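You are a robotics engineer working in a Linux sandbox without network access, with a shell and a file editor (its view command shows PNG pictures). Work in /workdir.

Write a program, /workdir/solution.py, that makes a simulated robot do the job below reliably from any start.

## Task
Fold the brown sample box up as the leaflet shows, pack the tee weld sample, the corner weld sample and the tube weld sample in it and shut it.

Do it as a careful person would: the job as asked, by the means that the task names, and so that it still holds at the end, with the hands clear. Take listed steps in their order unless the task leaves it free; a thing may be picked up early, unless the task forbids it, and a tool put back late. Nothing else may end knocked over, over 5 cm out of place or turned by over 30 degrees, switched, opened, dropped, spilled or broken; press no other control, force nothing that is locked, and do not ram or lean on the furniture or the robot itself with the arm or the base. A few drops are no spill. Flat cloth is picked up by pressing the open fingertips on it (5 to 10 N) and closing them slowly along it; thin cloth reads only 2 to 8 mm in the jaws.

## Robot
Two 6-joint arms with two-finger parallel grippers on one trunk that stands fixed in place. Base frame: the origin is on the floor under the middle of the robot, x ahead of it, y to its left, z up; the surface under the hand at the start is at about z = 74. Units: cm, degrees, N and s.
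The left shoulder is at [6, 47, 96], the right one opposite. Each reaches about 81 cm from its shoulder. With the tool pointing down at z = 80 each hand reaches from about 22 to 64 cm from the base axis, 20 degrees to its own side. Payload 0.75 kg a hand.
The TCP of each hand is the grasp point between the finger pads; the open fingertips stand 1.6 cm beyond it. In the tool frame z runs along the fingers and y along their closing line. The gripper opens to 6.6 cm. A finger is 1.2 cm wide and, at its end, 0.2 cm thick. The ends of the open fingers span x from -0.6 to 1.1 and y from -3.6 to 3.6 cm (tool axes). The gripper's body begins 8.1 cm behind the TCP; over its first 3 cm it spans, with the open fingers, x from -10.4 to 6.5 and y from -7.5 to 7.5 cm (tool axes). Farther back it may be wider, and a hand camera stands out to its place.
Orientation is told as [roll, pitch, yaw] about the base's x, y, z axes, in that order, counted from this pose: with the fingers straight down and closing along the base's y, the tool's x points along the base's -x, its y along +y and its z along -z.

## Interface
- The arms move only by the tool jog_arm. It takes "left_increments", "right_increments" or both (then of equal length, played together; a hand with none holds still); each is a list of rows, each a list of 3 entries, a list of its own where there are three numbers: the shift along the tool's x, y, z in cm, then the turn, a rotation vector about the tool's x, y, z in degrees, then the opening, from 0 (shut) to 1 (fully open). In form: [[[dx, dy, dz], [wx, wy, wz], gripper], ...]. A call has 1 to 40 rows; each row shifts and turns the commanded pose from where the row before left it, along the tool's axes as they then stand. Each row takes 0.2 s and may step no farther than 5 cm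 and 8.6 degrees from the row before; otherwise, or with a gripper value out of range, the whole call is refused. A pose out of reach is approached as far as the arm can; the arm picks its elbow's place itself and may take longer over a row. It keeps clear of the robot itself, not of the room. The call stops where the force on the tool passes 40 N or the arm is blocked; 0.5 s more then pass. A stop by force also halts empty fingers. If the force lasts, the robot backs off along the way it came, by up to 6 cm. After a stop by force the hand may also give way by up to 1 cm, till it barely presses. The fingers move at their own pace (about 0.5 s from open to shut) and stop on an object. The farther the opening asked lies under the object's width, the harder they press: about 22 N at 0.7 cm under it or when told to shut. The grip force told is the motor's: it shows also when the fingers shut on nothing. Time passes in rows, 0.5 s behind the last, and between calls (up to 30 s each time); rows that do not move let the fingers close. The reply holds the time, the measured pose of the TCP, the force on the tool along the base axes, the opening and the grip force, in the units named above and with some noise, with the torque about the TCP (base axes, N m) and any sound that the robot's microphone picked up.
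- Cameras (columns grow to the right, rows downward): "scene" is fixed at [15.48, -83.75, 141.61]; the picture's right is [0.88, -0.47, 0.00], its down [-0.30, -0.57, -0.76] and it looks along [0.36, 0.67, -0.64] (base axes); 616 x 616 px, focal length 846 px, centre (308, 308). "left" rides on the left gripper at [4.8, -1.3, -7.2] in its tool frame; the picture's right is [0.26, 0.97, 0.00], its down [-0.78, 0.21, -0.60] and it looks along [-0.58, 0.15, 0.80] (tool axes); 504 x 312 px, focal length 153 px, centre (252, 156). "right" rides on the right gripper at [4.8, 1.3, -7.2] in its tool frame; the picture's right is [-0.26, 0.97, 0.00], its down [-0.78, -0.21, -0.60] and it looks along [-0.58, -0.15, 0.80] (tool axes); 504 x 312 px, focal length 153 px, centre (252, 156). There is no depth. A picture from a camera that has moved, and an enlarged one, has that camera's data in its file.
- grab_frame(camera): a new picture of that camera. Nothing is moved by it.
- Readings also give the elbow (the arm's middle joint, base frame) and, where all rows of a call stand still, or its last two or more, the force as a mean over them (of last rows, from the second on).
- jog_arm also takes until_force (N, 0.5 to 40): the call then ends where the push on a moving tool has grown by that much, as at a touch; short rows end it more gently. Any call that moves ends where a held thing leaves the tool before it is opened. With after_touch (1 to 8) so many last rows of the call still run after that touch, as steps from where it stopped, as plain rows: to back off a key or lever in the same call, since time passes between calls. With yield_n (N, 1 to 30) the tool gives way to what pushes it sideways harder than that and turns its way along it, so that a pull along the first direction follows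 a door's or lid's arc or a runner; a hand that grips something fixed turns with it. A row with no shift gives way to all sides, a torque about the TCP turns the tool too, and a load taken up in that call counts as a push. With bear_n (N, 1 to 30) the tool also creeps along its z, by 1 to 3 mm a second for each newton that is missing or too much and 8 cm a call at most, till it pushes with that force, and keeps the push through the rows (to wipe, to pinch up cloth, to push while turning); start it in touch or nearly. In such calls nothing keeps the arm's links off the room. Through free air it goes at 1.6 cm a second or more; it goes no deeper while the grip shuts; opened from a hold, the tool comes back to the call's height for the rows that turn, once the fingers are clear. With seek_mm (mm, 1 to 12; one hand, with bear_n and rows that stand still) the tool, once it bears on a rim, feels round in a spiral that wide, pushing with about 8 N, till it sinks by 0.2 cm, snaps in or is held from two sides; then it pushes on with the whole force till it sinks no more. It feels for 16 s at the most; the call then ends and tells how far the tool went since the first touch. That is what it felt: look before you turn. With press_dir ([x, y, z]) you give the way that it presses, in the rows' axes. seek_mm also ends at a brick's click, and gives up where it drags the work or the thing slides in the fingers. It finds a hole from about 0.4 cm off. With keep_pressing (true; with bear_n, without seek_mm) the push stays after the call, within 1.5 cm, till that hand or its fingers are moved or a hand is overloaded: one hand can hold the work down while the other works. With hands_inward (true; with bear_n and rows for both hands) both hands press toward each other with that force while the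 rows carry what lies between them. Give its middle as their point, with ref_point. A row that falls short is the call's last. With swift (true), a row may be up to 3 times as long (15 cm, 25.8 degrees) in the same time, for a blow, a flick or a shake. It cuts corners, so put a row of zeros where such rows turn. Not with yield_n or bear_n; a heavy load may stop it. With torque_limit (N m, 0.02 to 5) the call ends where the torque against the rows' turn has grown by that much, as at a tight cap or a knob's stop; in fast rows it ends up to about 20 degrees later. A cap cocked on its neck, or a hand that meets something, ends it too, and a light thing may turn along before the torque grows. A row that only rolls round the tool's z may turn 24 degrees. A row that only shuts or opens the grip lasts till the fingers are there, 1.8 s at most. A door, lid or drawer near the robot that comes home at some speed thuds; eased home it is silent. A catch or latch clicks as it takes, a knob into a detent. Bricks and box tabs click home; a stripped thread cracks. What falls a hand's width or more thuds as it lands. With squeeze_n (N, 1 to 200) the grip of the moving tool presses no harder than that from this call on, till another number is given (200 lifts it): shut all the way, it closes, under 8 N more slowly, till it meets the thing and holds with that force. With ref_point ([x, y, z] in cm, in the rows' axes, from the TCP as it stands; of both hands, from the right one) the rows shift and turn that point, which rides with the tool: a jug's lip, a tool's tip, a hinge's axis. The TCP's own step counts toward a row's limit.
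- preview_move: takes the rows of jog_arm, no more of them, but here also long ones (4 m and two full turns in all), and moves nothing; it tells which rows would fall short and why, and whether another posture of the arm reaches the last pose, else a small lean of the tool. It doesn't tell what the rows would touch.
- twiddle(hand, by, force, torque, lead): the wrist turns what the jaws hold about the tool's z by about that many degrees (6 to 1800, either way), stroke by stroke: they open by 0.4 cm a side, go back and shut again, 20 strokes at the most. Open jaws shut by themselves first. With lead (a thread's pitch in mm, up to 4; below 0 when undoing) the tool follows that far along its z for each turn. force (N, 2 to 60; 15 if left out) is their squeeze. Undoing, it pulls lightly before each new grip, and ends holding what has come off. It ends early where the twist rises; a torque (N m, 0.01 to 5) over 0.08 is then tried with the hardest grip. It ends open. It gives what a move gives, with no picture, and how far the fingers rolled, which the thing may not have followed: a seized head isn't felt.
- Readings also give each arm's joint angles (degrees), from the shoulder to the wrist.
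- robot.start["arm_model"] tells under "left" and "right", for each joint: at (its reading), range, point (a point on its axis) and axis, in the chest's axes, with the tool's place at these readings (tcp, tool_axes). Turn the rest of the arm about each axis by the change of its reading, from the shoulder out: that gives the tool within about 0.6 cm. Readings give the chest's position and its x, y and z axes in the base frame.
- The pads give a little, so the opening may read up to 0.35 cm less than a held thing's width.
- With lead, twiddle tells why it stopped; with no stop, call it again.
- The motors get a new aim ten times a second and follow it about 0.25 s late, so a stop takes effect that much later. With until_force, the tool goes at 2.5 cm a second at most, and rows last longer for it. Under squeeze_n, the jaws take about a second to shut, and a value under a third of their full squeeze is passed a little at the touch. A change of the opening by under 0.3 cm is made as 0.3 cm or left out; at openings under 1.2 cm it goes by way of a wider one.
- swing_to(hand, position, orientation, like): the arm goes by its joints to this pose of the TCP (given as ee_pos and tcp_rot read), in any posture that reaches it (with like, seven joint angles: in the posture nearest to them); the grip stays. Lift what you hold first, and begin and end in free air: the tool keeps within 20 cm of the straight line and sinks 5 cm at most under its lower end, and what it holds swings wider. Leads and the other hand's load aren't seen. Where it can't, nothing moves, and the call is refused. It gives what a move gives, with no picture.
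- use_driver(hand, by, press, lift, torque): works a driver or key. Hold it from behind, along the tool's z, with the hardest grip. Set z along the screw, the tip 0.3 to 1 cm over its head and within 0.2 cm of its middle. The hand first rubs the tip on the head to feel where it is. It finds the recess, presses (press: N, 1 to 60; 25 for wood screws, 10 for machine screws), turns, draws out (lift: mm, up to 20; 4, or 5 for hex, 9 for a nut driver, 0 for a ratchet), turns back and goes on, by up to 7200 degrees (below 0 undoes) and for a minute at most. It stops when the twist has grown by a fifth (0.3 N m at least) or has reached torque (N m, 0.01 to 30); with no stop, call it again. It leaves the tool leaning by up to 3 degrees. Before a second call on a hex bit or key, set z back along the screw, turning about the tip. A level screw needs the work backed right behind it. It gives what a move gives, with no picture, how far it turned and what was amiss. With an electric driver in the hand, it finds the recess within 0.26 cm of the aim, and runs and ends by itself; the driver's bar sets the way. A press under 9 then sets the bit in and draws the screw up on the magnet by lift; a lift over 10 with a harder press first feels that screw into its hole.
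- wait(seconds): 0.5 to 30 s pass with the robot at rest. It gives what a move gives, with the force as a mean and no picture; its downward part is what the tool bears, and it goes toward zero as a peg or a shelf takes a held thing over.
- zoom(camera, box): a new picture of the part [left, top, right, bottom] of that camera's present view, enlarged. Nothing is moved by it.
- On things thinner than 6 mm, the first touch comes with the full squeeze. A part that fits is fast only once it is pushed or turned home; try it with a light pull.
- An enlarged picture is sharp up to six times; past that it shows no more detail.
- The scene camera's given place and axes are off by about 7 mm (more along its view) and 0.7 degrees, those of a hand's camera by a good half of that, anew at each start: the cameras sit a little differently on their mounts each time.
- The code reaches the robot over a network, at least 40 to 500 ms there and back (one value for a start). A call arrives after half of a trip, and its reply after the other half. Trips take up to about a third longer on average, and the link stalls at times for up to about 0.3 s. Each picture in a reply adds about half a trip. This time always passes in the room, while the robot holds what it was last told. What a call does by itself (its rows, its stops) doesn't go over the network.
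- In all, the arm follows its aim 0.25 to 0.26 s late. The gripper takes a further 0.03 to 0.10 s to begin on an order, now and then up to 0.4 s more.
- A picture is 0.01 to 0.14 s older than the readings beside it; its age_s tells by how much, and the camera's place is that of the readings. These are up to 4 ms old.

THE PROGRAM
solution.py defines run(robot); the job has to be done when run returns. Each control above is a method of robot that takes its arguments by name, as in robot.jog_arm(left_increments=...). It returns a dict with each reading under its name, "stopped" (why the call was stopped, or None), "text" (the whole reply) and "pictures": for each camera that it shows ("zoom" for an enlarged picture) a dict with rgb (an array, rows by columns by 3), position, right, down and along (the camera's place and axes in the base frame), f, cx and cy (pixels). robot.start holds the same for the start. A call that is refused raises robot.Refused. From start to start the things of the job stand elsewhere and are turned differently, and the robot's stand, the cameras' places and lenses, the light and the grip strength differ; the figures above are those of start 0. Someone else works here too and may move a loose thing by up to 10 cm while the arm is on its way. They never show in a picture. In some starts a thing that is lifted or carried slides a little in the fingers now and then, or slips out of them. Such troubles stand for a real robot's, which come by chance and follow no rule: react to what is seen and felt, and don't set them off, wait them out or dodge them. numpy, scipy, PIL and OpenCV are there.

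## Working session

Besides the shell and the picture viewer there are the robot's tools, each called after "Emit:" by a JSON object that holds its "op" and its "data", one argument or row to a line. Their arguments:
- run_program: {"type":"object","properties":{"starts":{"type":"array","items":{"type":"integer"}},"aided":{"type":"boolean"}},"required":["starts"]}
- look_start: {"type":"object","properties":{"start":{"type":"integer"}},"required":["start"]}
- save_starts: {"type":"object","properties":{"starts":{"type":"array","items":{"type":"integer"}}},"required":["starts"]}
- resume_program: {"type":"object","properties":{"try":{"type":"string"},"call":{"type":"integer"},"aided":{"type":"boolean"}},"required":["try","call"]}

Start 0 reads:
clock: 0.0
left_ee_pos: [28.84, 0.0, 99.52]
left_tcp_rot: [1.3, 0.7, -0.3]
left_wrist_force: [-0.9, 0.0, -0.7]
left_ft_torque: [0.04, 0.01, 0.01]
left_finger_gap: 6.59
left_grip_force: 0.0
left_joint angles: [64.1, 37.4, 0.0, 46.3, 0.1, 97.8, 63.8]
left_elbow: [16.02, 26.39, 116.2]
right_ee_pos: [42.14, -39.41, 101.28]
right_tcp_rot: [-0.2, 1.1, 0.0]
right_wrist_force: [-0.2, 0.1, 0.3]
right_ft_torque: [0.02, -0.04, -0.02]
right_finger_gap: 6.59
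right_grip_force: 0.0
right_joint angles: [11.9, 3.2, 0.0, 95.1, 0.0, 82.8, 11.8]
right_elbow: [13.49, -45.4, 125.59]
chest position: [0.01, 0.01, 96.01]
chest axes: [[1.0, -0.0002, 0.0], [0.0002, 1.0, 0.0], [0.0, 0.0, 1.0]]
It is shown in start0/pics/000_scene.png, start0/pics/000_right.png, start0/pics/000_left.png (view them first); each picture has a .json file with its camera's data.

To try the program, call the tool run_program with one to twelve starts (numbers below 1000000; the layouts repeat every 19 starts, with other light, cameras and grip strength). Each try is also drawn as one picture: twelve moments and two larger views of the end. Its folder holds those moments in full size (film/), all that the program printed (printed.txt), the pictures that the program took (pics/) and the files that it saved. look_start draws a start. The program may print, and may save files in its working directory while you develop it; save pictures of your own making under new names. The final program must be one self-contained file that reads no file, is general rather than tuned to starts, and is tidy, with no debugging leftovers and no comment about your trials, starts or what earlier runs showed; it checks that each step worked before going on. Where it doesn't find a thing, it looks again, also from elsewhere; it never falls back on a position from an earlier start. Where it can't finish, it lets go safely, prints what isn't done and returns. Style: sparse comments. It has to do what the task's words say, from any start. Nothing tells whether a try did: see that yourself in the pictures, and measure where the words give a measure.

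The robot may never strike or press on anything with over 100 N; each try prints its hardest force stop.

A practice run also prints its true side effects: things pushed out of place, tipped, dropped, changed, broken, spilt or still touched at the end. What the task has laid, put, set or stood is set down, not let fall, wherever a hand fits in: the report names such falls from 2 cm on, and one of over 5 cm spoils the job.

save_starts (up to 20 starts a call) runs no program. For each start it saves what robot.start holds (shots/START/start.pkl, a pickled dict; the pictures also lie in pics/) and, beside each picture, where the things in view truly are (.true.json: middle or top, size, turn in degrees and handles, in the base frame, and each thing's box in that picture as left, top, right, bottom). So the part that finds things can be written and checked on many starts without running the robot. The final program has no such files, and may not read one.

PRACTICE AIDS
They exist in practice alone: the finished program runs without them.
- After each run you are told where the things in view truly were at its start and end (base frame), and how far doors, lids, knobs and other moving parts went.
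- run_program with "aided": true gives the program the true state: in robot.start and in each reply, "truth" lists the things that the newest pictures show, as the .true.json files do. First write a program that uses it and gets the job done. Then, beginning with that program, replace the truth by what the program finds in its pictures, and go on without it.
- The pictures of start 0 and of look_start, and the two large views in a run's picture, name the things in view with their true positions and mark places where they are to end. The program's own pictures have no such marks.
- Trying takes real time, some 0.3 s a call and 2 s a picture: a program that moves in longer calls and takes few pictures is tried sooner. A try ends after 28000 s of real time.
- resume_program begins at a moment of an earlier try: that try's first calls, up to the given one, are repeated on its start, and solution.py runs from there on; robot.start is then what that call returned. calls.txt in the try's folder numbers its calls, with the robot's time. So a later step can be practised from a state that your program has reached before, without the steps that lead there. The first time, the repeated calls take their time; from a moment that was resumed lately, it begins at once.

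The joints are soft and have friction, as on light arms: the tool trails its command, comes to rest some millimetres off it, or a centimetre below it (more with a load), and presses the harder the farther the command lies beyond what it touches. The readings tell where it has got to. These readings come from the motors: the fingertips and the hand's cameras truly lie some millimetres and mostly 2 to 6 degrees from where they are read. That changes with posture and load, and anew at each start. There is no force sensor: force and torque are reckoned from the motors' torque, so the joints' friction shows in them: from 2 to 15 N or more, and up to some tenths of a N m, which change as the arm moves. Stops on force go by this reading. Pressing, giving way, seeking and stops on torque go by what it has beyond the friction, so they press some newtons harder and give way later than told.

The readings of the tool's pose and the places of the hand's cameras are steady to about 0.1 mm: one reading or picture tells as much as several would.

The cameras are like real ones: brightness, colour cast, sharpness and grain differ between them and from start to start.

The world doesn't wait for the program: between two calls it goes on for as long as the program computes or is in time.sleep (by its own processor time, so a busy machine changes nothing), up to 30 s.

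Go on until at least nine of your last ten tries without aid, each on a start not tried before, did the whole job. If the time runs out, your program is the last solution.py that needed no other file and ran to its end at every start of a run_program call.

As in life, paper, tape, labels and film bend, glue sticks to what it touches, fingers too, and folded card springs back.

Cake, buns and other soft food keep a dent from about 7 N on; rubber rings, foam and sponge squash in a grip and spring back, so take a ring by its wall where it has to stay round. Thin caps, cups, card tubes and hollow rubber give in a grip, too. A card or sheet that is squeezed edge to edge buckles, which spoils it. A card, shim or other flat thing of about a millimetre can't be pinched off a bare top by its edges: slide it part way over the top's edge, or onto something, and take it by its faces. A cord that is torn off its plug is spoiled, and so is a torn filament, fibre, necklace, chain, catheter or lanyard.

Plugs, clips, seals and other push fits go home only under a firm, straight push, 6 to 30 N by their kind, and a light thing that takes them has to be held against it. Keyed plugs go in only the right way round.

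```bash
cd /workdir; ls -laR . | head -50; cat start0/pics/*.json; nproc; free -g; python3 -c "import cv2, numpy, scipy; print(cv2.__version__, numpy.__version__, scipy.__version__)"
```

```text
.:
total 16
drwxr-xr-x  4 agent agent 4096 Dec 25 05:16 .
drwxr-xr-x 22 root  root  4096 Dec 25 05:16 ..
drwxr-xr-x  2 agent agent 4096 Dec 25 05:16 pics
drwxr-xr-x  3 agent agent 4096 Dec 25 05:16 start0

./pics:
total 8
drwxr-xr-x 2 agent agent 4096 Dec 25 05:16 .
drwxr-xr-x 4 agent agent 4096 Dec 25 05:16 ..

./start0:
total 12
drwxr-xr-x 3 agent agent 4096 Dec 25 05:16 .
drwxr-xr-x 4 agent agent 4096 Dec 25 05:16 ..
drwxr-xr-x 2 agent agent 4096 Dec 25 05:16 pics

./start0/pics:
total 988
drwxr-xr-x 2 agent agent   4096 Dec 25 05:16 .
drwxr-xr-x 3 agent agent   4096 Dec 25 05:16 ..
-rw-r--r-- 1 agent agent    193 Jan  1  1970 000_left.json
-rw-r--r-- 1 agent agent 238141 Jan  1  1970 000_left.png
-rw-r--r-- 1 agent agent    197 Jan  1  1970 000_right.json
-rw-r--r-- 1 agent agent 223249 Jan  1  1970 000_right.png
-rw-r--r-- 1 agent agent    196 Jan  1  1970 000_scene.json
-rw-r--r-- 1 agent agent 522578 Jan  1  1970 000_scene.png
{"position": [24.0, -1.44, 106.84], "right": [-0.2518, 0.9675, 0.024], "down": [0.7831, 0.1892, 0.5924], "along": [0.5686, 0.168, -0.8053], "f": 153.4, "cx": 252.0, "cy": 156.0, "age_s": 0.052}{"position": [37.38, -38.03, 108.66], "right": [0.2555, 0.9668, -0.0083], "down": [0.786, -0.2028, 0.584], "along": [0.5629, -0.1558, -0.8117], "f": 153.4, "cx": 252.0, "cy": 156.0, "age_s": 0.041}{"position": [15.48, -83.75, 141.61], "right": [0.8818, -0.4715, 0.0], "down": [-0.3037, -0.568, -0.7649], "along": [0.3607, 0.6746, -0.6441], "f": 846.2, "cx": 308.0, "cy": 308.0, "age_s": 0.036}2
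               total        used        free      shared  buff/cache   available
Mem:               3           0           3           0           0           3
Swap:              0           0           0
4.12.0 2.3.5 1.16.1
```

View /workdir/start0/pics/000_scene.png

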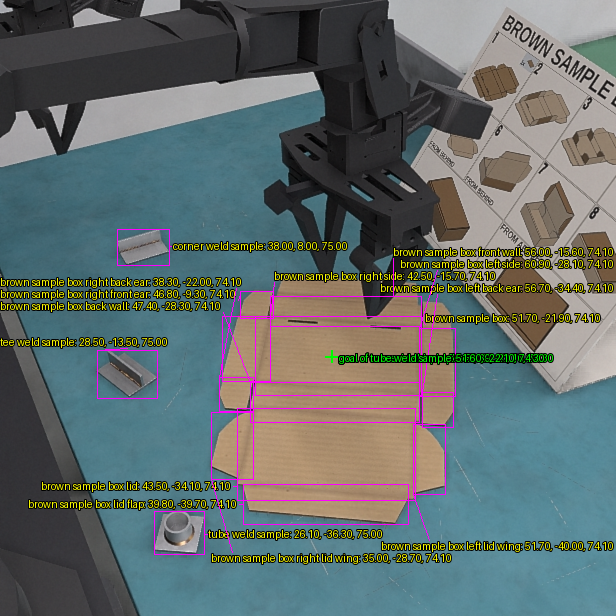

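View /workdir/start0/pics/000_right.png

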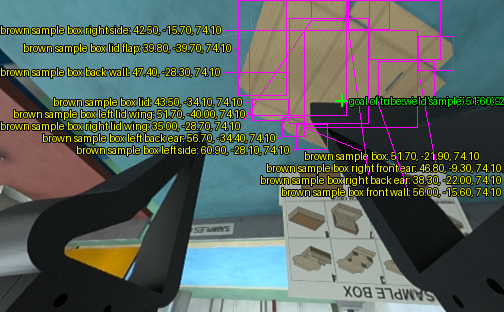

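View /workdir/start0/pics/000_left.png

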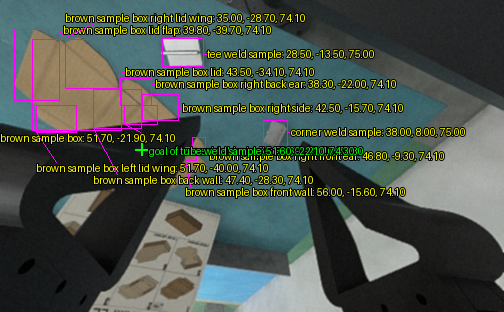

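Emit:
{"op": "save_starts", "data": {
  "starts": [0,1,2,3,4,5,6,7,8,9,10,11,12,13,14,15,16,17,18]
}}

```text
shots/0: start.pkl, pics/000_scene.true.json, pics/000_right.true.json, pics/000_left.true.json
shots/1: start.pkl, pics/000_scene.true.json, pics/000_right.true.json, pics/000_left.true.json
shots/2: start.pkl, pics/000_scene.true.json, pics/000_right.true.json, pics/000_left.true.json
shots/3: start.pkl, pics/000_scene.true.json, pics/000_right.true.json, pics/000_left.true.json
shots/4: start.pkl, pics/000_scene.true.json, pics/000_right.true.json, pics/000_left.true.json
shots/5: start.pkl, pics/000_scene.true.json, pics/000_right.true.json, pics/000_left.true.json
shots/6: start.pkl, pics/000_scene.true.json, pics/000_right.true.json, pics/000_left.true.json
shots/7: start.pkl, pics/000_scene.true.json, pics/000_right.true.json, pics/000_left.true.json
shots/8: start.pkl, pics/000_scene.true.json, pics/000_right.true.json, pics/000_left.true.json
shots/9: start.pkl, pics/000_scene.true.json, pics/000_right.true.json, pics/000_left.true.json
shots/10: start.pkl, pics/000_scene.true.json, pics/000_right.true.json, pics/000_left.true.json
shots/11: start.pkl, pics/000_scene.true.json, pics/000_right.true.json, pics/000_left.true.json
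shots/12: start.pkl, pics/000_scene.true.json, pics/000_right.true.json, pics/000_left.true.json
shots/13: start.pkl, pics/000_scene.true.json, pics/000_right.true.json, pics/000_left.true.json
shots/14: start.pkl, pics/000_scene.true.json, pics/000_right.true.json, pics/000_left.true.json
shots/15: start.pkl, pics/000_scene.true.json, pics/000_right.true.json, pics/000_left.true.json
shots/16: start.pkl, pics/000_scene.true.json, pics/000_right.true.json, pics/000_left.true.json
shots/17: start.pkl, pics/000_scene.true.json, pics/000_right.true.json, pics/000_left.true.json
shots/18: start.pkl, pics/000_scene.true.json, pics/000_right.true.json, pics/000_left.true.json
```

```bash
cd /workdir; ls shots/0 shots/0/pics; cat shots/0/pics/000_scene.true.json; python3 -c "
import pickle
d=pickle.load(open('shots/0/start.pkl','rb'))
for k,v in d.items():
    if k=='pictures':
        for c,p in v.items(): print(c,{a:(b.shape if a=='rgb' else b) for a,b in p.items()})
    else: print(k,':',v)
"
python3 -c "
from PIL import Image
W=Image.new('RGB',(5*400,4*400))
for i in range(19):
    im=Image.open(f'shots/{i}/pics/000_scene.png').resize((400,400))
    W.paste(im,((i%5)*400,(i//5)*400))
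W.save('/tmp/all.png')
"
```

```text
shots/0:
pics
start.pkl

shots/0/pics:
000_left.json
000_left.png
000_left.true.json
000_right.json
000_right.png
000_right.true.json
000_scene.json
000_scene.png
000_scene.true.json
{"time_s": 0.0, "things": [{"name": "brown sample box", "centre": [51.7, -21.9, 74.1], "size": [18.3, 11.3, 0.3], "yaw": 146.0, "tilt": 0, "foot_top_z": [74.0, 74.3], "box": [255, 316, 421, 395]}, {"name": "tee weld sample", "centre": [28.5, -13.5, 75.0], "size": [6.0, 4.0, 2.0], "yaw": 110.0, "tilt": 0, "foot_top_z": [74.0, 76.0], "box": [97, 350, 157, 398]}, {"name": "brown sample box inside", "top": [51.6, -22.1, 74.3], "size": [15.6, 7.6], "yaw": 146.0}, {"name": "corner weld sample", "centre": [38.0, 8.0, 75.0], "size": [6.0, 3.2, 2.0], "yaw": 0.0, "tilt": 0, "foot_top_z": [74.0, 76.0], "box": [117, 229, 169, 265]}, {"name": "tube weld sample", "centre": [26.1, -36.3, 75.0], "size": [4.0, 4.0, 2.0], "yaw": -33.0, "tilt": 0, "foot_top_z": [74.0, 76.0], "box": [154, 511, 204, 554]}, {"name": "brown sample box lid flap", "centre": [39.8, -39.7, 74.1], "handles": [[39.3, -40.3, 74.1]], "moves": "turns", "axis": [-0.83, 0.56, 0.0], "pivot": [40.6, -38.4, 74.1], "now": 0.0, "shut_open": [90.0, 0.0], "box": [243, 484, 408, 524]}, {"name": "brown sample box lid", "centre": [43.5, -34.1, 74.1], "moves": "turns", "axis": [-0.83, 0.56, 0.0], "pivot": [46.4, -29.9, 74.1], "now": -0.0, "shut_open": [90.0, 0.0], "box": [237, 408, 415, 500]}, {"name": "brown sample box left lid wing", "centre": [51.7, -40.0, 74.1], "handles": [[52.0, -41.2, 74.1]], "moves": "turns", "axis": [-0.56, -0.83, 0.0], "pivot": [50.7, -39.0, 74.1], "now": 0.0, "shut_open": [90.0, 0.0], "box": [413, 424, 445, 494]}, {"name": "brown sample box back wall", "centre": [47.4, -28.3, 74.1], "moves":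 "turns", "axis": [-0.83, 0.56, 0.0], "pivot": [48.5, -26.6, 74.1], "now": -0.0, "shut_open": [90.0, 0.0], "box": [250, 382, 419, 422]}, {"name": "brown sample box right lid wing", "centre": [35.0, -28.7, 74.1], "handles": [[33.7, -28.9, 74.1]], "moves": "turns", "axis": [0.56, 0.83, 0.0], "pivot": [36.3, -29.3, 74.1], "now": 0.0, "shut_open": [90.0, 0.0], "box": [211, 412, 253, 479]}, {"name": "brown sample box left back ear", "centre": [56.7, -34.4, 74.1], "handles": [[55.1, -35.3, 74.1]], "moves": "turns", "axis": [-0.83, 0.56, 0.0], "pivot": [58.0, -32.6, 74.1], "now": 0.0, "shut_open": [90.0, 0.0], "box": [422, 392, 453, 427]}, {"name": "brown sample box right front ear", "centre": [46.8, -9.3, 74.1], "handles": [[48.2, -8.0, 74.1]], "moves": "turns", "axis": [0.83, -0.56, 0.0], "pivot": [45.4, -11.3, 74.1], "now": -0.0, "shut_open": [90.0, 0.0], "box": [240, 291, 273, 318]}, {"name": "brown sample box right back ear", "centre": [38.3, -22.0, 74.1], "handles": [[37.7, -23.6, 74.1]], "moves": "turns", "axis": [-0.83, 0.56, 0.0], "pivot": [39.5, -20.1, 74.1], "now": 0.0, "shut_open": [90.0, 0.0], "box": [219, 377, 253, 411]}, {"name": "brown sample box right side", "centre": [42.5, -15.7, 74.1], "moves": "turns", "axis": [0.56, 0.83, 0.0], "pivot": [44.1, -16.8, 74.1], "now": 0.0, "shut_open": [90.0, 0.0], "box": [222, 316, 270, 381]}, {"name": "brown sample box left side", "centre": [60.9, -28.1, 74.1], "moves": "turns", "axis": [-0.56, -0.83, 0.0], "pivot": [59.3, -27.0, 74.1], "now": 0.0, "shut_open": [90.0, 0.0], "box": [419, 328, 455, 396]}, {"name": "brown sample box front wall", "centre": [56.0, -15.6, 74.1], "moves": "turns", "axis": [0.83, -0.56, 0.0], "pivot": [54.9, -17.2, 74.1], "now": -0.0, "shut_open": [90.0, 0.0], "box": [270, 296, 421, 326]}]}stopped :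 None
text : clock: 0.0
left_ee_pos: [28.84, 0.0, 99.52]
left_tcp_rot: [1.3, 0.7, -0.3]
left_wrist_force: [-0.9, 0.0, -0.7]
left_ft_torque: [0.04, 0.01, 0.01]
left_finger_gap: 6.59
left_grip_force: 0.0
left_joint angles: [64.1, 37.4, 0.0, 46.3, 0.1, 97.8, 63.8]
left_elbow: [16.02, 26.39, 116.2]
right_ee_pos: [42.14, -39.41, 101.28]
right_tcp_rot: [-0.2, 1.1, 0.0]
right_wrist_force: [-0.2, 0.1, 0.3]
right_ft_torque: [0.02, -0.04, -0.02]
right_finger_gap: 6.59
right_grip_force: 0.0
right_joint angles: [11.9, 3.2, 0.0, 95.1, 0.0, 82.8, 11.8]
right_elbow: [13.49, -45.4, 125.59]
chest position: [0.01, 0.01, 96.01]
chest axes: [[1.0, -0.0002, 0.0], [0.0002, 1.0, 0.0], [0.0, 0.0, 1.0]]
clock : 0.0
left_ee_pos : [28.84, 0.0, 99.52]
left_tcp_rot : [1.3, 0.7, -0.3]
left_wrist_force : [-0.9, 0.0, -0.7]
left_ft_torque : [0.04, 0.01, 0.01]
left_finger_gap : 6.59
left_grip_force : 0.0
left_joint angles : [64.1, 37.4, 0.0, 46.3, 0.1, 97.8, 63.8]
left_elbow : [16.02, 26.39, 116.2]
right_ee_pos : [42.14, -39.41, 101.28]
right_tcp_rot : [-0.2, 1.1, 0.0]
right_wrist_force : [-0.2, 0.1, 0.3]
right_ft_torque : [0.02, -0.04, -0.02]
right_finger_gap : 6.59
right_grip_force : 0.0
right_joint angles : [11.9, 3.2, 0.0, 95.1, 0.0, 82.8, 11.8]
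right_elbow : [13.49, -45.4, 125.59]
chest position : [0.01, 0.01, 96.01]
chest axes : [[1.0, -0.0002, 0.0], [0.0002, 1.0, 0.0], [0.0, 0.0, 1.0]]
scene {'position': array([ 15.48, -83.75, 141.61]), 'right': array([ 0.8818, -0.4715,  0.    ]), 'down': array([-0.3037, -0.568 , -0.7649]), 'along': array([ 0.3607,  0.6746, -0.6441]), 'f': 846.2, 'cx': 308.0, 'cy': 308.0, 'age_s': 0.036, 'rgb': (616, 616, 3)}
right {'position': array([ 37.38, -38.03, 108.66]), 'right': array([ 0.2555,  0.9668, -0.0083]), 'down': array([ 0.786 , -0.2028,  0.584 ]), 'along': array([ 0.5629, -0.1558, -0.8117]), 'f': 153.4, 'cx': 252.0, 'cy': 156.0, 'age_s': 0.041, 'rgb': (312, 504, 3)}
left {'position': array([ 24.  ,  -1.44, 106.84]), 'right': array([-0.2518,  0.9675,  0.024 ]), 'down': array([0.7831, 0.1892, 0.5924]), 'along': array([ 0.5686,  0.168 , -0.8053]), 'f': 153.4, 'cx': 252.0, 'cy': 156.0, 'age_s': 0.052, 'rgb': (312, 504, 3)}
arm_model : {'left': {'at': [64.05, 37.41, 0.0, 46.32, 0.1, 97.76, 63.77], 'range': [[-175.0, 175.0], [-104.0, 70.0], [0.0, 0.0], [2.0, 178.0], [-175.0, 175.0], [-105.0, 126.0], [-175.0, 175.0]], 'point': [[6.0, 47.0, -4.81], [6.0, 47.0, 0.0], [6.0, 47.0, 0.0], [16.04, 26.36, 20.21], [24.74, 8.48, 22.4], [29.09, -0.46, 23.49], [28.95, -0.22, 13.02]], 'axis': [[0.0, 0.0, -1.0], [0.8992, 0.4375, 0.0], [0.0, 0.0, 0.0], [0.8992, 0.4375, 0.0], [-0.4349, 0.8938, -0.1092], [0.8993, 0.4373, -0.0017], [0.0129, -0.0226, 0.9997]], 'slides': [False, False, False, False, False, False, False], 'tcp': [28.84, -0.01, 3.52], 'tool_axes': [[-0.9999, 0.0042, 0.0122], [0.0045, 0.9997, 0.0225], [-0.0121, 0.0226, -0.9997]]}, 'right': {'at': [11.86, 3.23, 0.0, 95.12, 0.03, 82.77, 11.79], 'range': [[-175.0, 175.0], [-104.0, 70.0], [0.0, 0.0], [2.0, 178.0], [-175.0, 175.0], [-105.0, 126.0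], [-175.0, 175.0]], 'point': [[6.0, -47.0, -4.8], [6.0, -47.0, 0.0], [6.0, -47.0, 0.0], [13.47, -45.43, 29.62], [32.84, -41.36, 26.71], [42.52, -39.33, 25.26], [42.32, -39.37, 14.79]], 'axis': [[0.0, 0.0, 1.0], [-0.2055, 0.9787, 0.0], [0.0, 0.0, 0.0], [-0.2055, 0.9787, 0.0], [0.9683, 0.2033, -0.1453], [-0.2054, 0.9787, 0.0005], [-0.0193, -0.0035, -0.9998]], 'slides': [False, False, False, False, False, False, False], 'tcp': [42.15, -39.4, 5.29], 'tool_axes': [[-0.9998, -0.0003, 0.0185], [-0.0003, 1.0, -0.0035], [-0.0185, -0.0035, -0.9998]]}}
```

View /tmp/all.png

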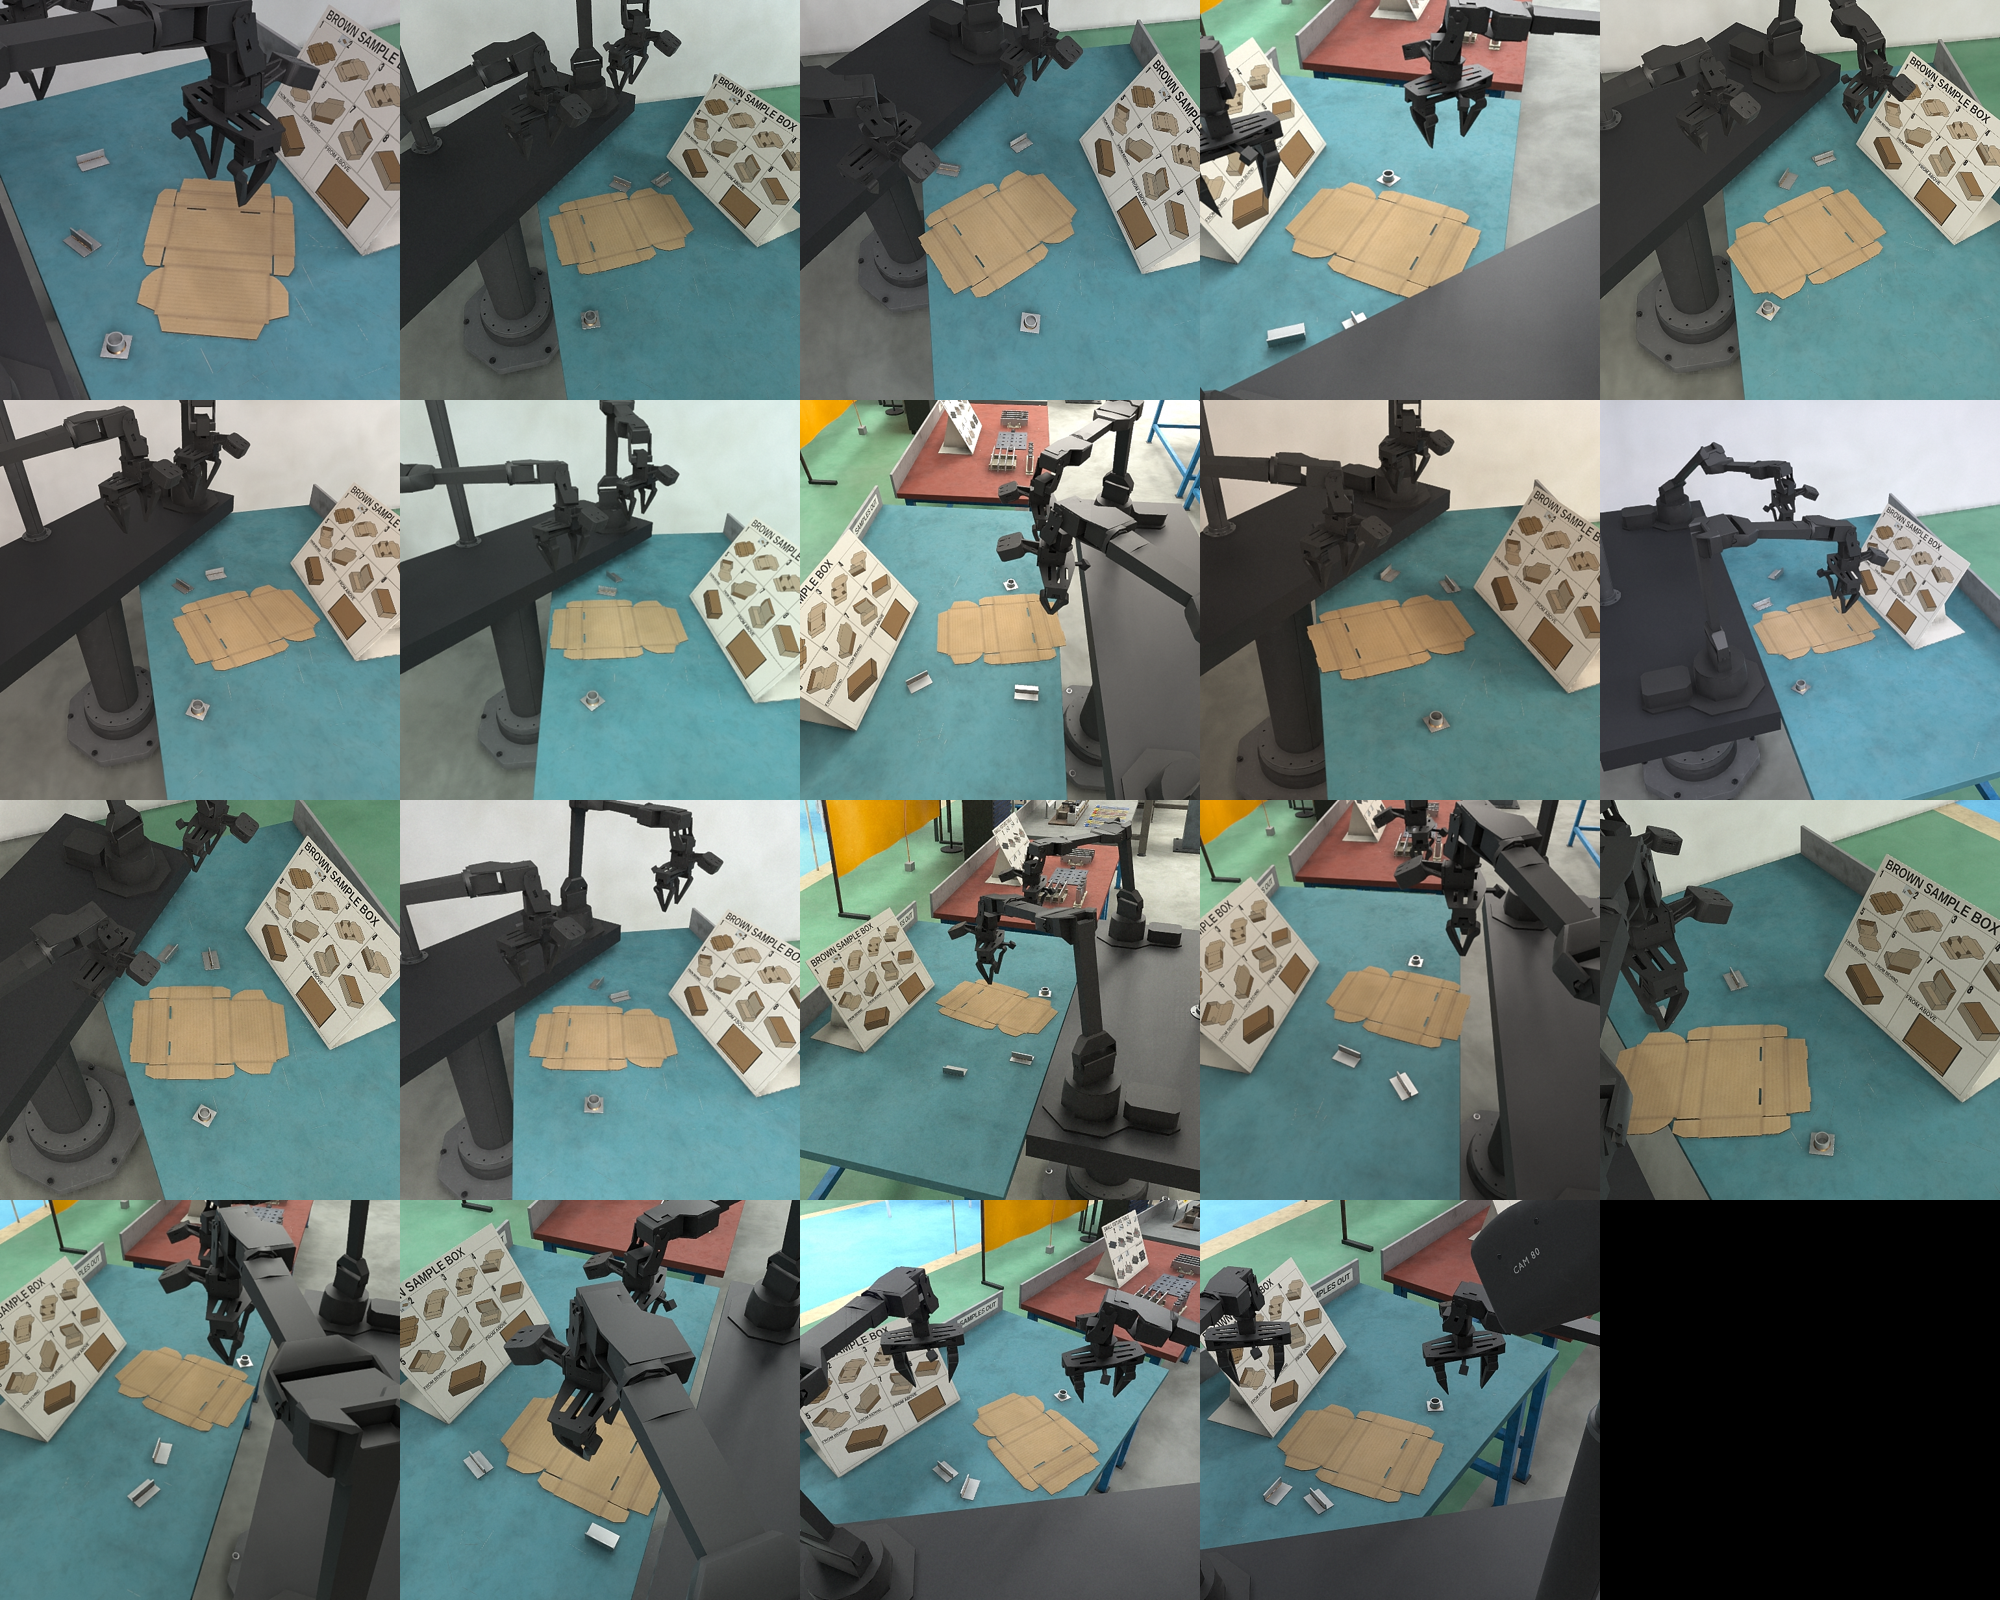

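```bash
cd /workdir; python3 -c "
import json,pickle
for i in range(19):
    T={}
    for c in ['scene','left','right']:
        for t in json.load(open(f'shots/{i}/pics/000_{c}.true.json'))['things']: T[t['name']]=t
    d=pickle.load(open(f'shots/{i}/start.pkl','rb'))
    b=T['brown sample box']
    s=f'{i:2d} box {b[\"centre\"]} {b[\"size\"]} yaw {b[\"yaw\"]:.0f} lid {T[\"brown sample box lid\"][\"centre\"][:2]}'
    for n in ['tee','corner','tube']:
        t=T.get(n+' weld sample')
        s+=f' | {n} {t[\"centre\"][:2]} {t[\"yaw\"]:.0f} {t[\"size\"]}' if t else f' | {n} none'
    print(s)
    print('     ', d['left_ee_pos'],d['right_ee_pos'],d['chest position'],d['arm_model']['left']['point'][1],d['arm_model']['right']['point'][1],d['pictures']['scene']['position'],d['pictures']['scene']['f'], d['pictures']['left']['f'],[n for n in T if 'brown' not in n and 'weld' not in n])
"
cat > solution.py <<'E'
import numpy as np
from PIL import Image
def run(robot):
    r=robot.zoom(camera='scene',box=[380,90,616,380])
    print(r['text'])
    r=robot.zoom(camera='scene',box=[440,100,560,220])
    r=robot.zoom(camera='scene',box=[500,130,616,260])
    r=robot.zoom(camera='scene',box=[400,170,520,290])
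    r=robot.zoom(camera='scene',box=[470,220,600,350])
    r=robot.zoom(camera='scene',box=[190,270,420,430])
    r=robot.zoom(camera='scene',box=[190,280,310,420])
    r=robot.zoom(camera='scene',box=[300,270,420,400])
E
```

```text
 0 box [51.7, -21.9, 74.1] [18.3, 11.3, 0.3] yaw 146 lid [43.5, -34.1] | tee [28.5, -13.5] 110 [6.0, 4.0, 2.0] | corner [38.0, 8.0] 0 [6.0, 3.2, 2.0] | tube [26.1, -36.3] -33 [4.0, 4.0, 2.0]
      [28.84, 0.0, 99.52] [42.14, -39.41, 101.28] [0.01, 0.01, 96.01] [6.0, 47.0, 0.0] [6.0, -47.0, 0.0] [ 15.48 -83.75 141.61] 846.2 153.4 []
 1 box [37.8, 7.5, 74.1] [18.3, 11.3, 0.3] yaw -41 lid [47.5, 18.6] | tee [42.0, 33.8] -104 [6.0, 4.0, 2.0] | corner [32.4, 24.4] 0 [6.0, 3.2, 2.0] | tube [49.0, -17.0] 41 [4.0, 4.0, 2.0]
      [32.64, 26.24, 107.24] [28.54, -3.4, 105.57] [-0.01, 0.02, 96.0] [6.0, 47.0, 0.0] [6.0, -47.0, 0.0] [ 73.24 -51.36 152.62] 591.1 153.4 []
 2 box [44.4, -2.5, 74.1] [18.3, 11.3, 0.3] yaw -20 lid [49.4, 11.4] | tee [24.0, 7.6] 24 [6.0, 4.0, 2.0] | corner [35.1, 26.5] 74 [6.0, 3.2, 2.0] | tube [64.9, -13.8] -152 [4.0, 4.0, 2.0]
      [37.87, 23.06, 99.95] [32.54, -13.71, 100.93] [0.0, 0.01, 96.0] [6.0, 47.0, 0.0] [6.0, -47.0, 0.0] [ 74.38 -37.37 157.83] 603.6 153.4 []Traceback (most recent call last):
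  File "<string>", line 9, in <module>
    s=f'{i:2d} box {b["centre"]} {b["size"]} yaw {b["yaw"]:.0f} lid {T["brown sample box lid"]["centre"][:2]}'
                                                                     ~^^^^^^^^^^^^^^^^^^^^^^^^
KeyError: 'brown sample box lid'
```

Emit:
{"op": "run_program", "data": {
  "starts": [1]
}}

```text
start 1: the program ran to its end; ended at 2 s after 8 calls; force stops 0; side effects: none; picture: runs/002_start1/film.png
truly, at the start (base frame, cm): brown sample box middle [37.8, 7.5, 74.1], turned -41.0 degrees; tee weld sample middle [42.0, 33.8, 75.0], turned -104.0 degrees; brown sample box inside top [37.9, 7.7, 74.3], turned -41.0 degrees; corner weld sample middle [32.4, 24.4, 75.0], turned 0.0 degrees; tube weld sample middle [49.0, -17.0, 75.0], turned 41.0 degrees; brown sample box inner wall middle [29.8, -1.6, 74.1], turned to 0.0 degrees (shut 90.0, open 0.0); brown sample box wall top middle [31.3, 0.1, 74.1], turned to -0.0 degrees (shut 90.0, open 0.0); brown sample box front wall middle [32.8, 1.8, 74.1], turned to -0.0 degrees (shut 90.0, open 0.0); brown sample box left back ear middle [34.4, 20.5, 74.1], turned to 0.0 degrees (shut 90.0, open 0.0); brown sample box right front ear middle [41.1, -5.6, 74.1], turned to -0.0 degrees (shut 90.0, open 0.0); brown sample box left lid wing middle [40.0, 25.5, 74.1], turned to 0.0 degrees (shut 90.0, open 0.0); brown sample box left front ear middle [24.3, 9.0, 74.1], turned to -0.0 degrees (shut 90.0, open 0.0); brown sample box left side middle [29.4, 14.8, 74.1], turned to 0.0 degrees (shut 90.0, open 0.0); brown sample box right side middle [46.2, 0.2, 74.1], turned to 0.0 degrees (shut 90.0, open 0.0); brown sample box back wall middle [42.8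, 13.3, 74.1], turned to -0.0 degrees (shut 90.0, open 0.0); brown sample box lid middle [47.5, 18.6, 74.1], turned to -0.0 degrees (shut 90.0, open 0.0)
truly, at the end (base frame, cm): brown sample box middle [37.8, 7.5, 74.1], turned -41.0 degrees; tee weld sample middle [42.0, 33.8, 75.0], turned -104.0 degrees; brown sample box inside top [37.9, 7.7, 74.3], turned -41.0 degrees; corner weld sample middle [32.4, 24.4, 75.0], turned 0.0 degrees; tube weld sample middle [49.0, -17.0, 75.0], turned 41.0 degrees; brown sample box inner wall middle [29.8, -1.6, 74.1], turned to 0.0 degrees (shut 90.0, open 0.0); brown sample box wall top middle [31.3, 0.1, 74.1], turned to -0.0 degrees (shut 90.0, open 0.0); brown sample box front wall middle [32.8, 1.8, 74.1], turned to -0.0 degrees (shut 90.0, open 0.0); brown sample box left back ear middle [34.4, 20.5, 74.1], turned to 0.0 degrees (shut 90.0, open 0.0); brown sample box right front ear middle [41.1, -5.6, 74.1], turned to -0.0 degrees (shut 90.0, open 0.0); brown sample box left lid wing middle [40.0, 25.5, 74.1], turned to 0.0 degrees (shut 90.0, open 0.0); brown sample box left front ear middle [24.3, 9.0, 74.1], turned to -0.0 degrees (shut 90.0, open 0.0); brown sample box left side middle [29.4, 14.8, 74.1], turned to 0.0 degrees (shut 90.0, open 0.0); brown sample box right side middle [46.2, 0.2, 74.1], turned to 0.0 degrees (shut 90.0, open 0.0); brown sample box back wall middle [42.8, 13.3, 74.1], turned to -0.0 degrees (shut 90.0, open 0.0); brown sample box lid middle [47.5, 18.6, 74.1], turned to -0.0 degrees (shut 90.0, open 0.0)
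truly, parts that move: brown sample box inner wall turns from 90 (shut) to 0 (open) degrees: 0 at the start, 0 to 0 on the way, 0 at the end; brown sample box wall top turns from 90 (shut) to 0 (open) degrees: -0 at the start, -0 to -0 on the way, -0 at the end; brown sample box front wall turns from 90 (shut) to 0 (open) degrees: -0 at the start, -0 to -0 on the way, -0 at the end; brown sample box left back ear turns from 90 (shut) to 0 (open) degrees: 0 at the start, 0 to 0 on the way, 0 at the end; brown sample box right front ear turns from 90 (shut) to 0 (open) degrees: -0 at the start, -0 to -0 on the way, -0 at the end; brown sample box left lid wing turns from 90 (shut) to 0 (open) degrees: 0 at the start, 0 to 0 on the way, 0 at the end; brown sample box left front ear turns from 90 (shut) to 0 (open) degrees: -0 at the start, -0 to -0 on the way, -0 at the end; brown sample box left side turns from 90 (shut) to 0 (open) degrees: 0 at the start, 0 to 0 on the way, 0 at the end
2.12 times; it has an f, cx and cy of its own
```

```bash
cd /workdir; ls -R runs | head -60; cat runs/002_start1/calls.txt; cat runs/002_start1/printed.txt; python3 -c "
import json,pickle
for i in range(19):
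    T={}
    for c in ['scene','left','right']:
        for t in json.load(open(f'shots/{i}/pics/000_{c}.true.json'))['things']: T[t['name']]=t
    d=pickle.load(open(f'shots/{i}/start.pkl','rb'))
    b=T['brown sample box']
    s=f'{i:2d} box {b[\"centre\"]} {b[\"size\"]} yaw {b[\"yaw\"]:.0f} '
    for n in ['tee','corner','tube']:
        t=T.get(n+' weld sample')
        s+=f' | {n} {t[\"centre\"][:2]} {t[\"yaw\"]:.0f}' if t else f' | {n} none'
    print(s)
    print('     ', d['left_ee_pos'],d['right_ee_pos'],d['pictures']['scene']['position'],d['pictures']['scene']['f'], d['pictures']['left']['f'],[n for n in T if 'brown' not in n and 'weld' not in n])
"
```

```text
runs:
002_start1

runs/002_start1:
calls.txt
film
film.png
pics
printed.txt
solution.py

runs/002_start1/film:
00_0s.png
01_0s.png
02_0s.png
03_0s.png
04_0s.png
05_0s.png
06_2s.png
07_2s.png
08_2s.png
09_2s.png
10_2s.png
11_2s.png

runs/002_start1/pics:
000_left.json
000_left.png
000_right.json
000_right.png
000_scene.json
000_scene.png
001_zoom.json
001_zoom.png
002_zoom.json
002_zoom.png
003_zoom.json
003_zoom.png
004_zoom.json
004_zoom.png
005_zoom.json
005_zoom.png
006_zoom.json
006_zoom.png
007_zoom.json
007_zoom.png
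008_zoom.json
008_zoom.png
1 0.1 s zoom
2 0.3 s zoom
3 0.6 s zoom
4 0.8 s zoom
5 1.0 s zoom
6 1.2 s zoom
7 1.4 s zoom
8 1.6 s zoom
2.12 times; it has an f, cx and cy of its own
 0 box [51.7, -21.9, 74.1] [18.3, 11.3, 0.3] yaw 146  | tee [28.5, -13.5] 110 | corner [38.0, 8.0] 0 | tube [26.1, -36.3] -33
      [28.84, 0.0, 99.52] [42.14, -39.41, 101.28] [ 15.48 -83.75 141.61] 846.2 153.4 []
 1 box [37.8, 7.5, 74.1] [18.3, 11.3, 0.3] yaw -41  | tee [42.0, 33.8] -104 | corner [32.4, 24.4] 0 | tube [49.0, -17.0] 41
      [32.64, 26.24, 107.24] [28.54, -3.4, 105.57] [ 73.24 -51.36 152.62] 591.1 153.4 []
 2 box [44.4, -2.5, 74.1] [18.3, 11.3, 0.3] yaw -20  | tee [24.0, 7.6] 24 | corner [35.1, 26.5] 74 | tube [64.9, -13.8] -152
      [37.87, 23.06, 99.95] [32.54, -13.71, 100.93] [ 74.38 -37.37 157.83] 603.6 153.4 []
 3 box [37.2, 5.8, 74.1] [18.3, 11.3, 0.3] yaw -56  | tee [22.3, 22.8] -1 | corner [27.9, 33.6] 73 | tube [55.1, -1.7] -70
      [33.92, 33.29, 99.88] [35.02, -2.33, 97.87] [-21.12  41.25 141.85] 743.0 153.4 []
 4 box [45.5, 8.6, 74.1] [18.3, 11.3, 0.3] yaw 157  | tee [31.3, 31.0] 63 | corner [28.4, 18.1] 101 | tube [48.2, -16.7] -86
      [42.36, 30.4, 96.97] [28.11, -6.57, 106.95] [ 89.99 -64.71 183.23] 846.2 153.4 ['sample box leaflet']
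 5 box [47.7, 6.0, 74.1] [18.3, 11.3, 0.3] yaw -35  | tee [26.9, 12.7] -14 | corner [32.5, 22.8] 52 | tube [54.0, -20.4] -80
      [31.97, 15.12, 105.3] [28.36, -5.14, 104.56] [ 79.2  -57.12 141.4 ] 553.9 153.4 []
 6 box [38.4, 4.3, 74.1] [18.3, 11.3, 0.3] yaw -46  | tee [28.0, 19.1] 24 | corner [24.0, 27.9] 164 | tube [53.9, -16.9] 83
      [33.66, 24.79, 101.01] [34.71, -5.34, 97.42] [ 86.91 -51.74 133.59] 512.9 153.4 []
 7 box [38.4, -0.5, 74.1] [18.3, 11.3, 0.3] yaw -80  | tee [34.2, 21.3] 0 | corner [62.2, 21.0] -143 | tube [40.5, -18.0] -156
      [31.52, 16.04, 103.83] [33.29, -11.55, 100.49] [ 37.52  64.33 153.41] 518.9 153.4 []
 8 box [36.2, -3.8, 74.1] [18.3, 11.3, 0.3] yaw -35  | tee [39.6, 24.8] -35 | corner [23.7, 20.0] 99 | tube [62.7, -18.0] 59
      [31.09, 16.81, 104.07] [38.23, -16.66, 98.62] [100.73 -82.71 154.03] 846.2 153.4 []
 9 box [44.8, -20.1, 74.1] [18.3, 11.3, 0.3] yaw 95  | tee [27.0, -5.0] 18 | corner [36.0, 11.4] -135 | tube [27.6, -45.2] -143
      [35.19, 0.96, 98.29] [38.83, -42.71, 99.63] [  -5.47 -148.3   181.67] 846.2 153.4 []
10 box [40.6, 12.9, 74.1] [18.3, 11.3, 0.3] yaw -64  | tee [35.9, 34.5] 124 | corner [24.6, 31.6] -96 | tube [52.8, -5.5] -95
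      [31.33, 39.19, 103.27] [28.61, 1.42, 98.56] [ 71.42 -49.09 187.02] 846.2 153.4 []
11 box [37.8, 10.4, 74.1] [18.3, 11.3, 0.3] yaw -56  | tee [35.7, 30.4] 58 | corner [25.5, 32.5] -79 | tube [52.6, -7.5] 123
      [44.73, 40.14, 103.15] [34.98, -3.02, 98.15] [ 80.45 -47.32 135.2 ] 537.7 153.4 ['sample box leaflet']
12 box [46.5, -2.7, 74.1] [18.3, 11.3, 0.3] yaw 75  | tee [27.7, 23.3] -3 | corner [43.9, 33.5] -1 | tube [29.0, -13.8] 9
      [37.31, 18.74, 97.83] [33.09, -12.26, 103.37] [ -0.25 143.81 168.68] 846.2 153.4 []
13 box [37.6, -10.2, 74.1] [18.3, 11.3, 0.3] yaw -102  | tee [37.4, 15.7] -55 | corner [51.5, 9.7] 161 | tube [38.7, -29.1] -5
      [28.5, 4.84, 106.37] [38.16, -28.93, 104.34] [ 32.83  59.87 141.37] 551.3 153.4 []
14 box [39.4, -1.7, 74.1] [18.3, 11.3, 0.3] yaw 58  | tee [52.8, 22.2] 81 | corner [34.3, 20.8] 90 | tube [44.7, -22.8] 49
      [31.75, 15.54, 102.59] [27.4, -9.21, 105.67] [ 17.25 -55.83 148.14] 765.2 153.4 []
15 box [40.6, -12.4, 74.1] [18.3, 11.3, 0.3] yaw -102  | tee [41.3, 22.4] 65 | corner [41.3, 11.2] -83 | tube [30.3, -27.7] 121
      [27.38, 9.57, 107.29] [37.3, -18.79, 102.35] [ 16.94  60.24 146.04] 586.4 153.4 []
16 box [34.3, 2.6, 74.1] [18.3, 11.3, 0.3] yaw -97  | tee [59.3, 14.1] 152 | corner [28.6, 19.8] -7 | tube [36.2, -28.5] 78
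      [30.21, 18.5, 107.09] [32.89, -12.71, 99.0] [ 19.45  47.2  150.73] 610.6 153.4 []
17 box [41.0, 4.3, 74.1] [18.3, 11.3, 0.3] yaw -63  | tee [35.3, 31.4] -142 | corner [29.1, 25.3] -23 | tube [61.0, -7.0] 22
      [34.79, 31.96, 105.97] [28.64, -1.85, 103.26] [-24.74  25.81 149.35] 550.7 153.4 ['sample box leaflet']
18 box [45.4, 10.1, 74.1] [18.3, 11.3, 0.3] yaw -32  | tee [32.9, 24.6] -150 | corner [36.7, 33.1] -38 | tube [59.5, -7.3] 172
      [41.12, 33.07, 103.39] [34.55, -6.54, 100.76] [-45.34  21.07 166.04] 846.2 153.4 []
```

View /workdir/runs/002_start1/pics/001_zoom.png

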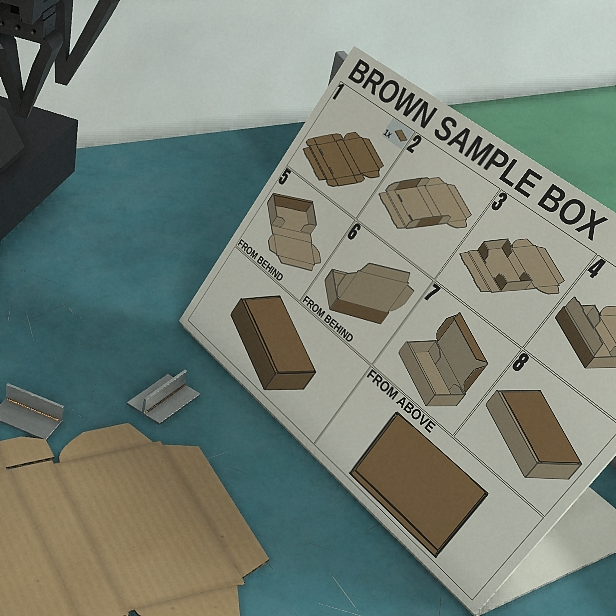

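View /workdir/runs/002_start1/pics/006_zoom.png

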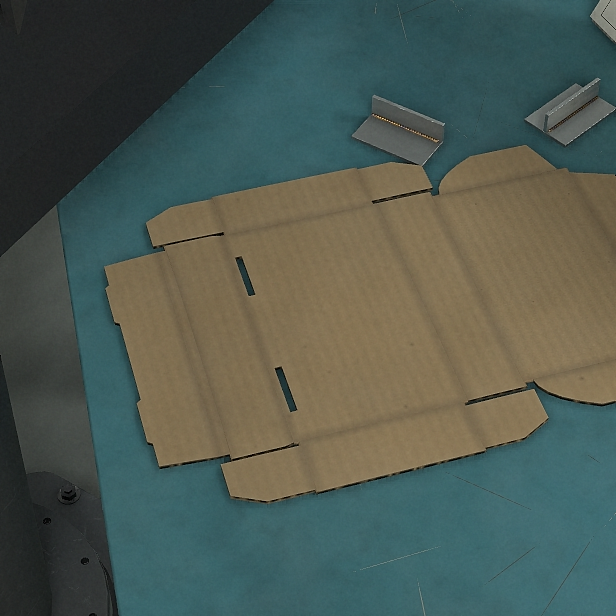

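View /workdir/runs/002_start1/film.png

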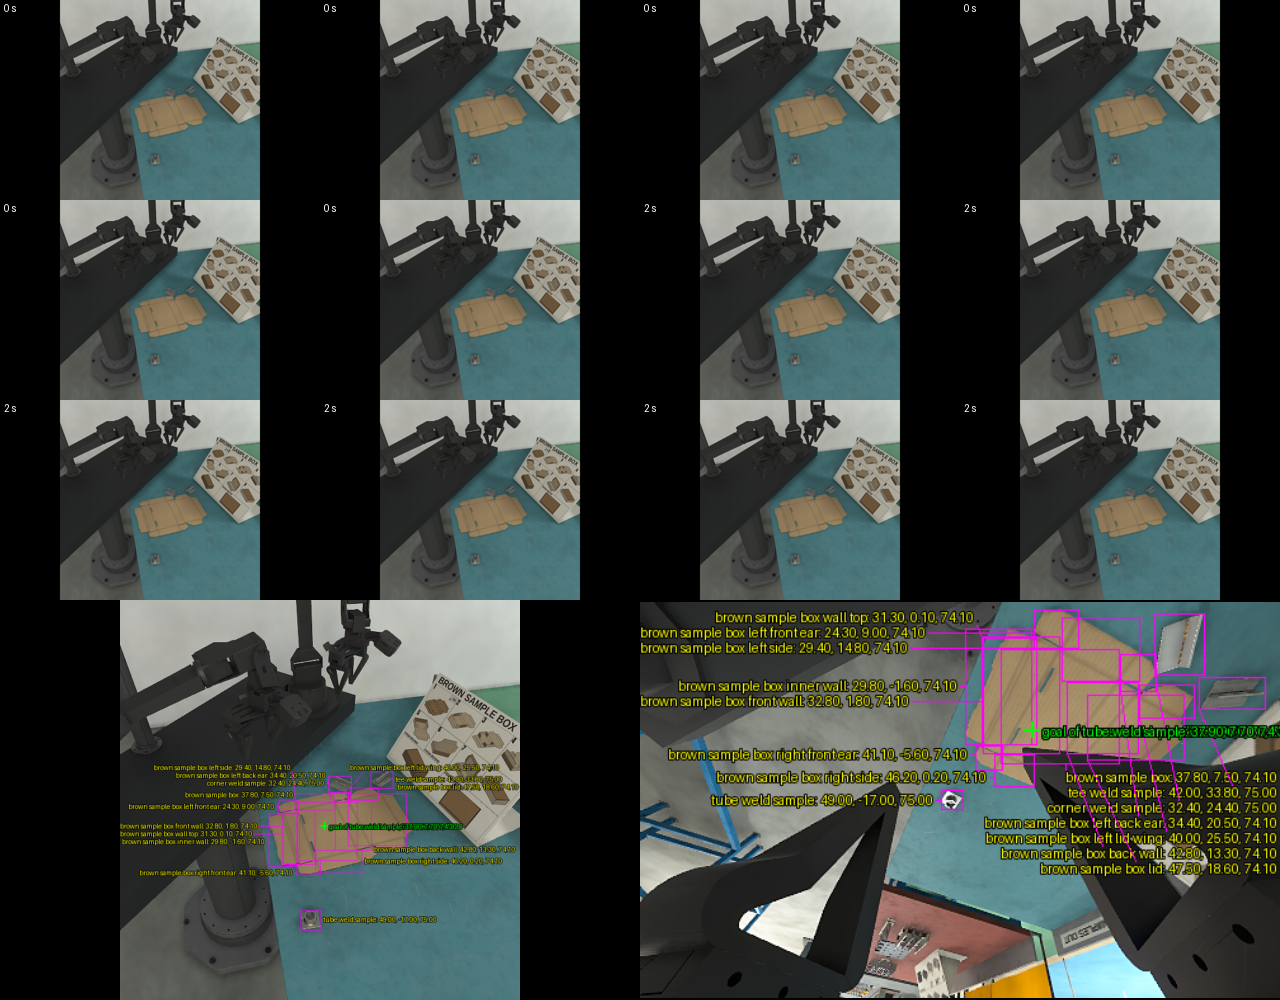

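```bash
cd /workdir; cat > solution.py <<'E'
import numpy as np
from PIL import Image
def run(robot):
    for c in [(440,130),(490,150),(545,180),(590,215),(405,175),(455,205),(515,235),(565,265),(400,230),(510,305)]:
        x,y=c
        x=min(x,566)
        r=robot.zoom(camera='scene',box=[x-50,y-50,x+50,y+50])
    r=robot.zoom(camera='scene',box=[330,70,616,380])
    r=robot.zoom(camera='scene',box=[0,270,340,610])
E
```

```text
(no output)
```

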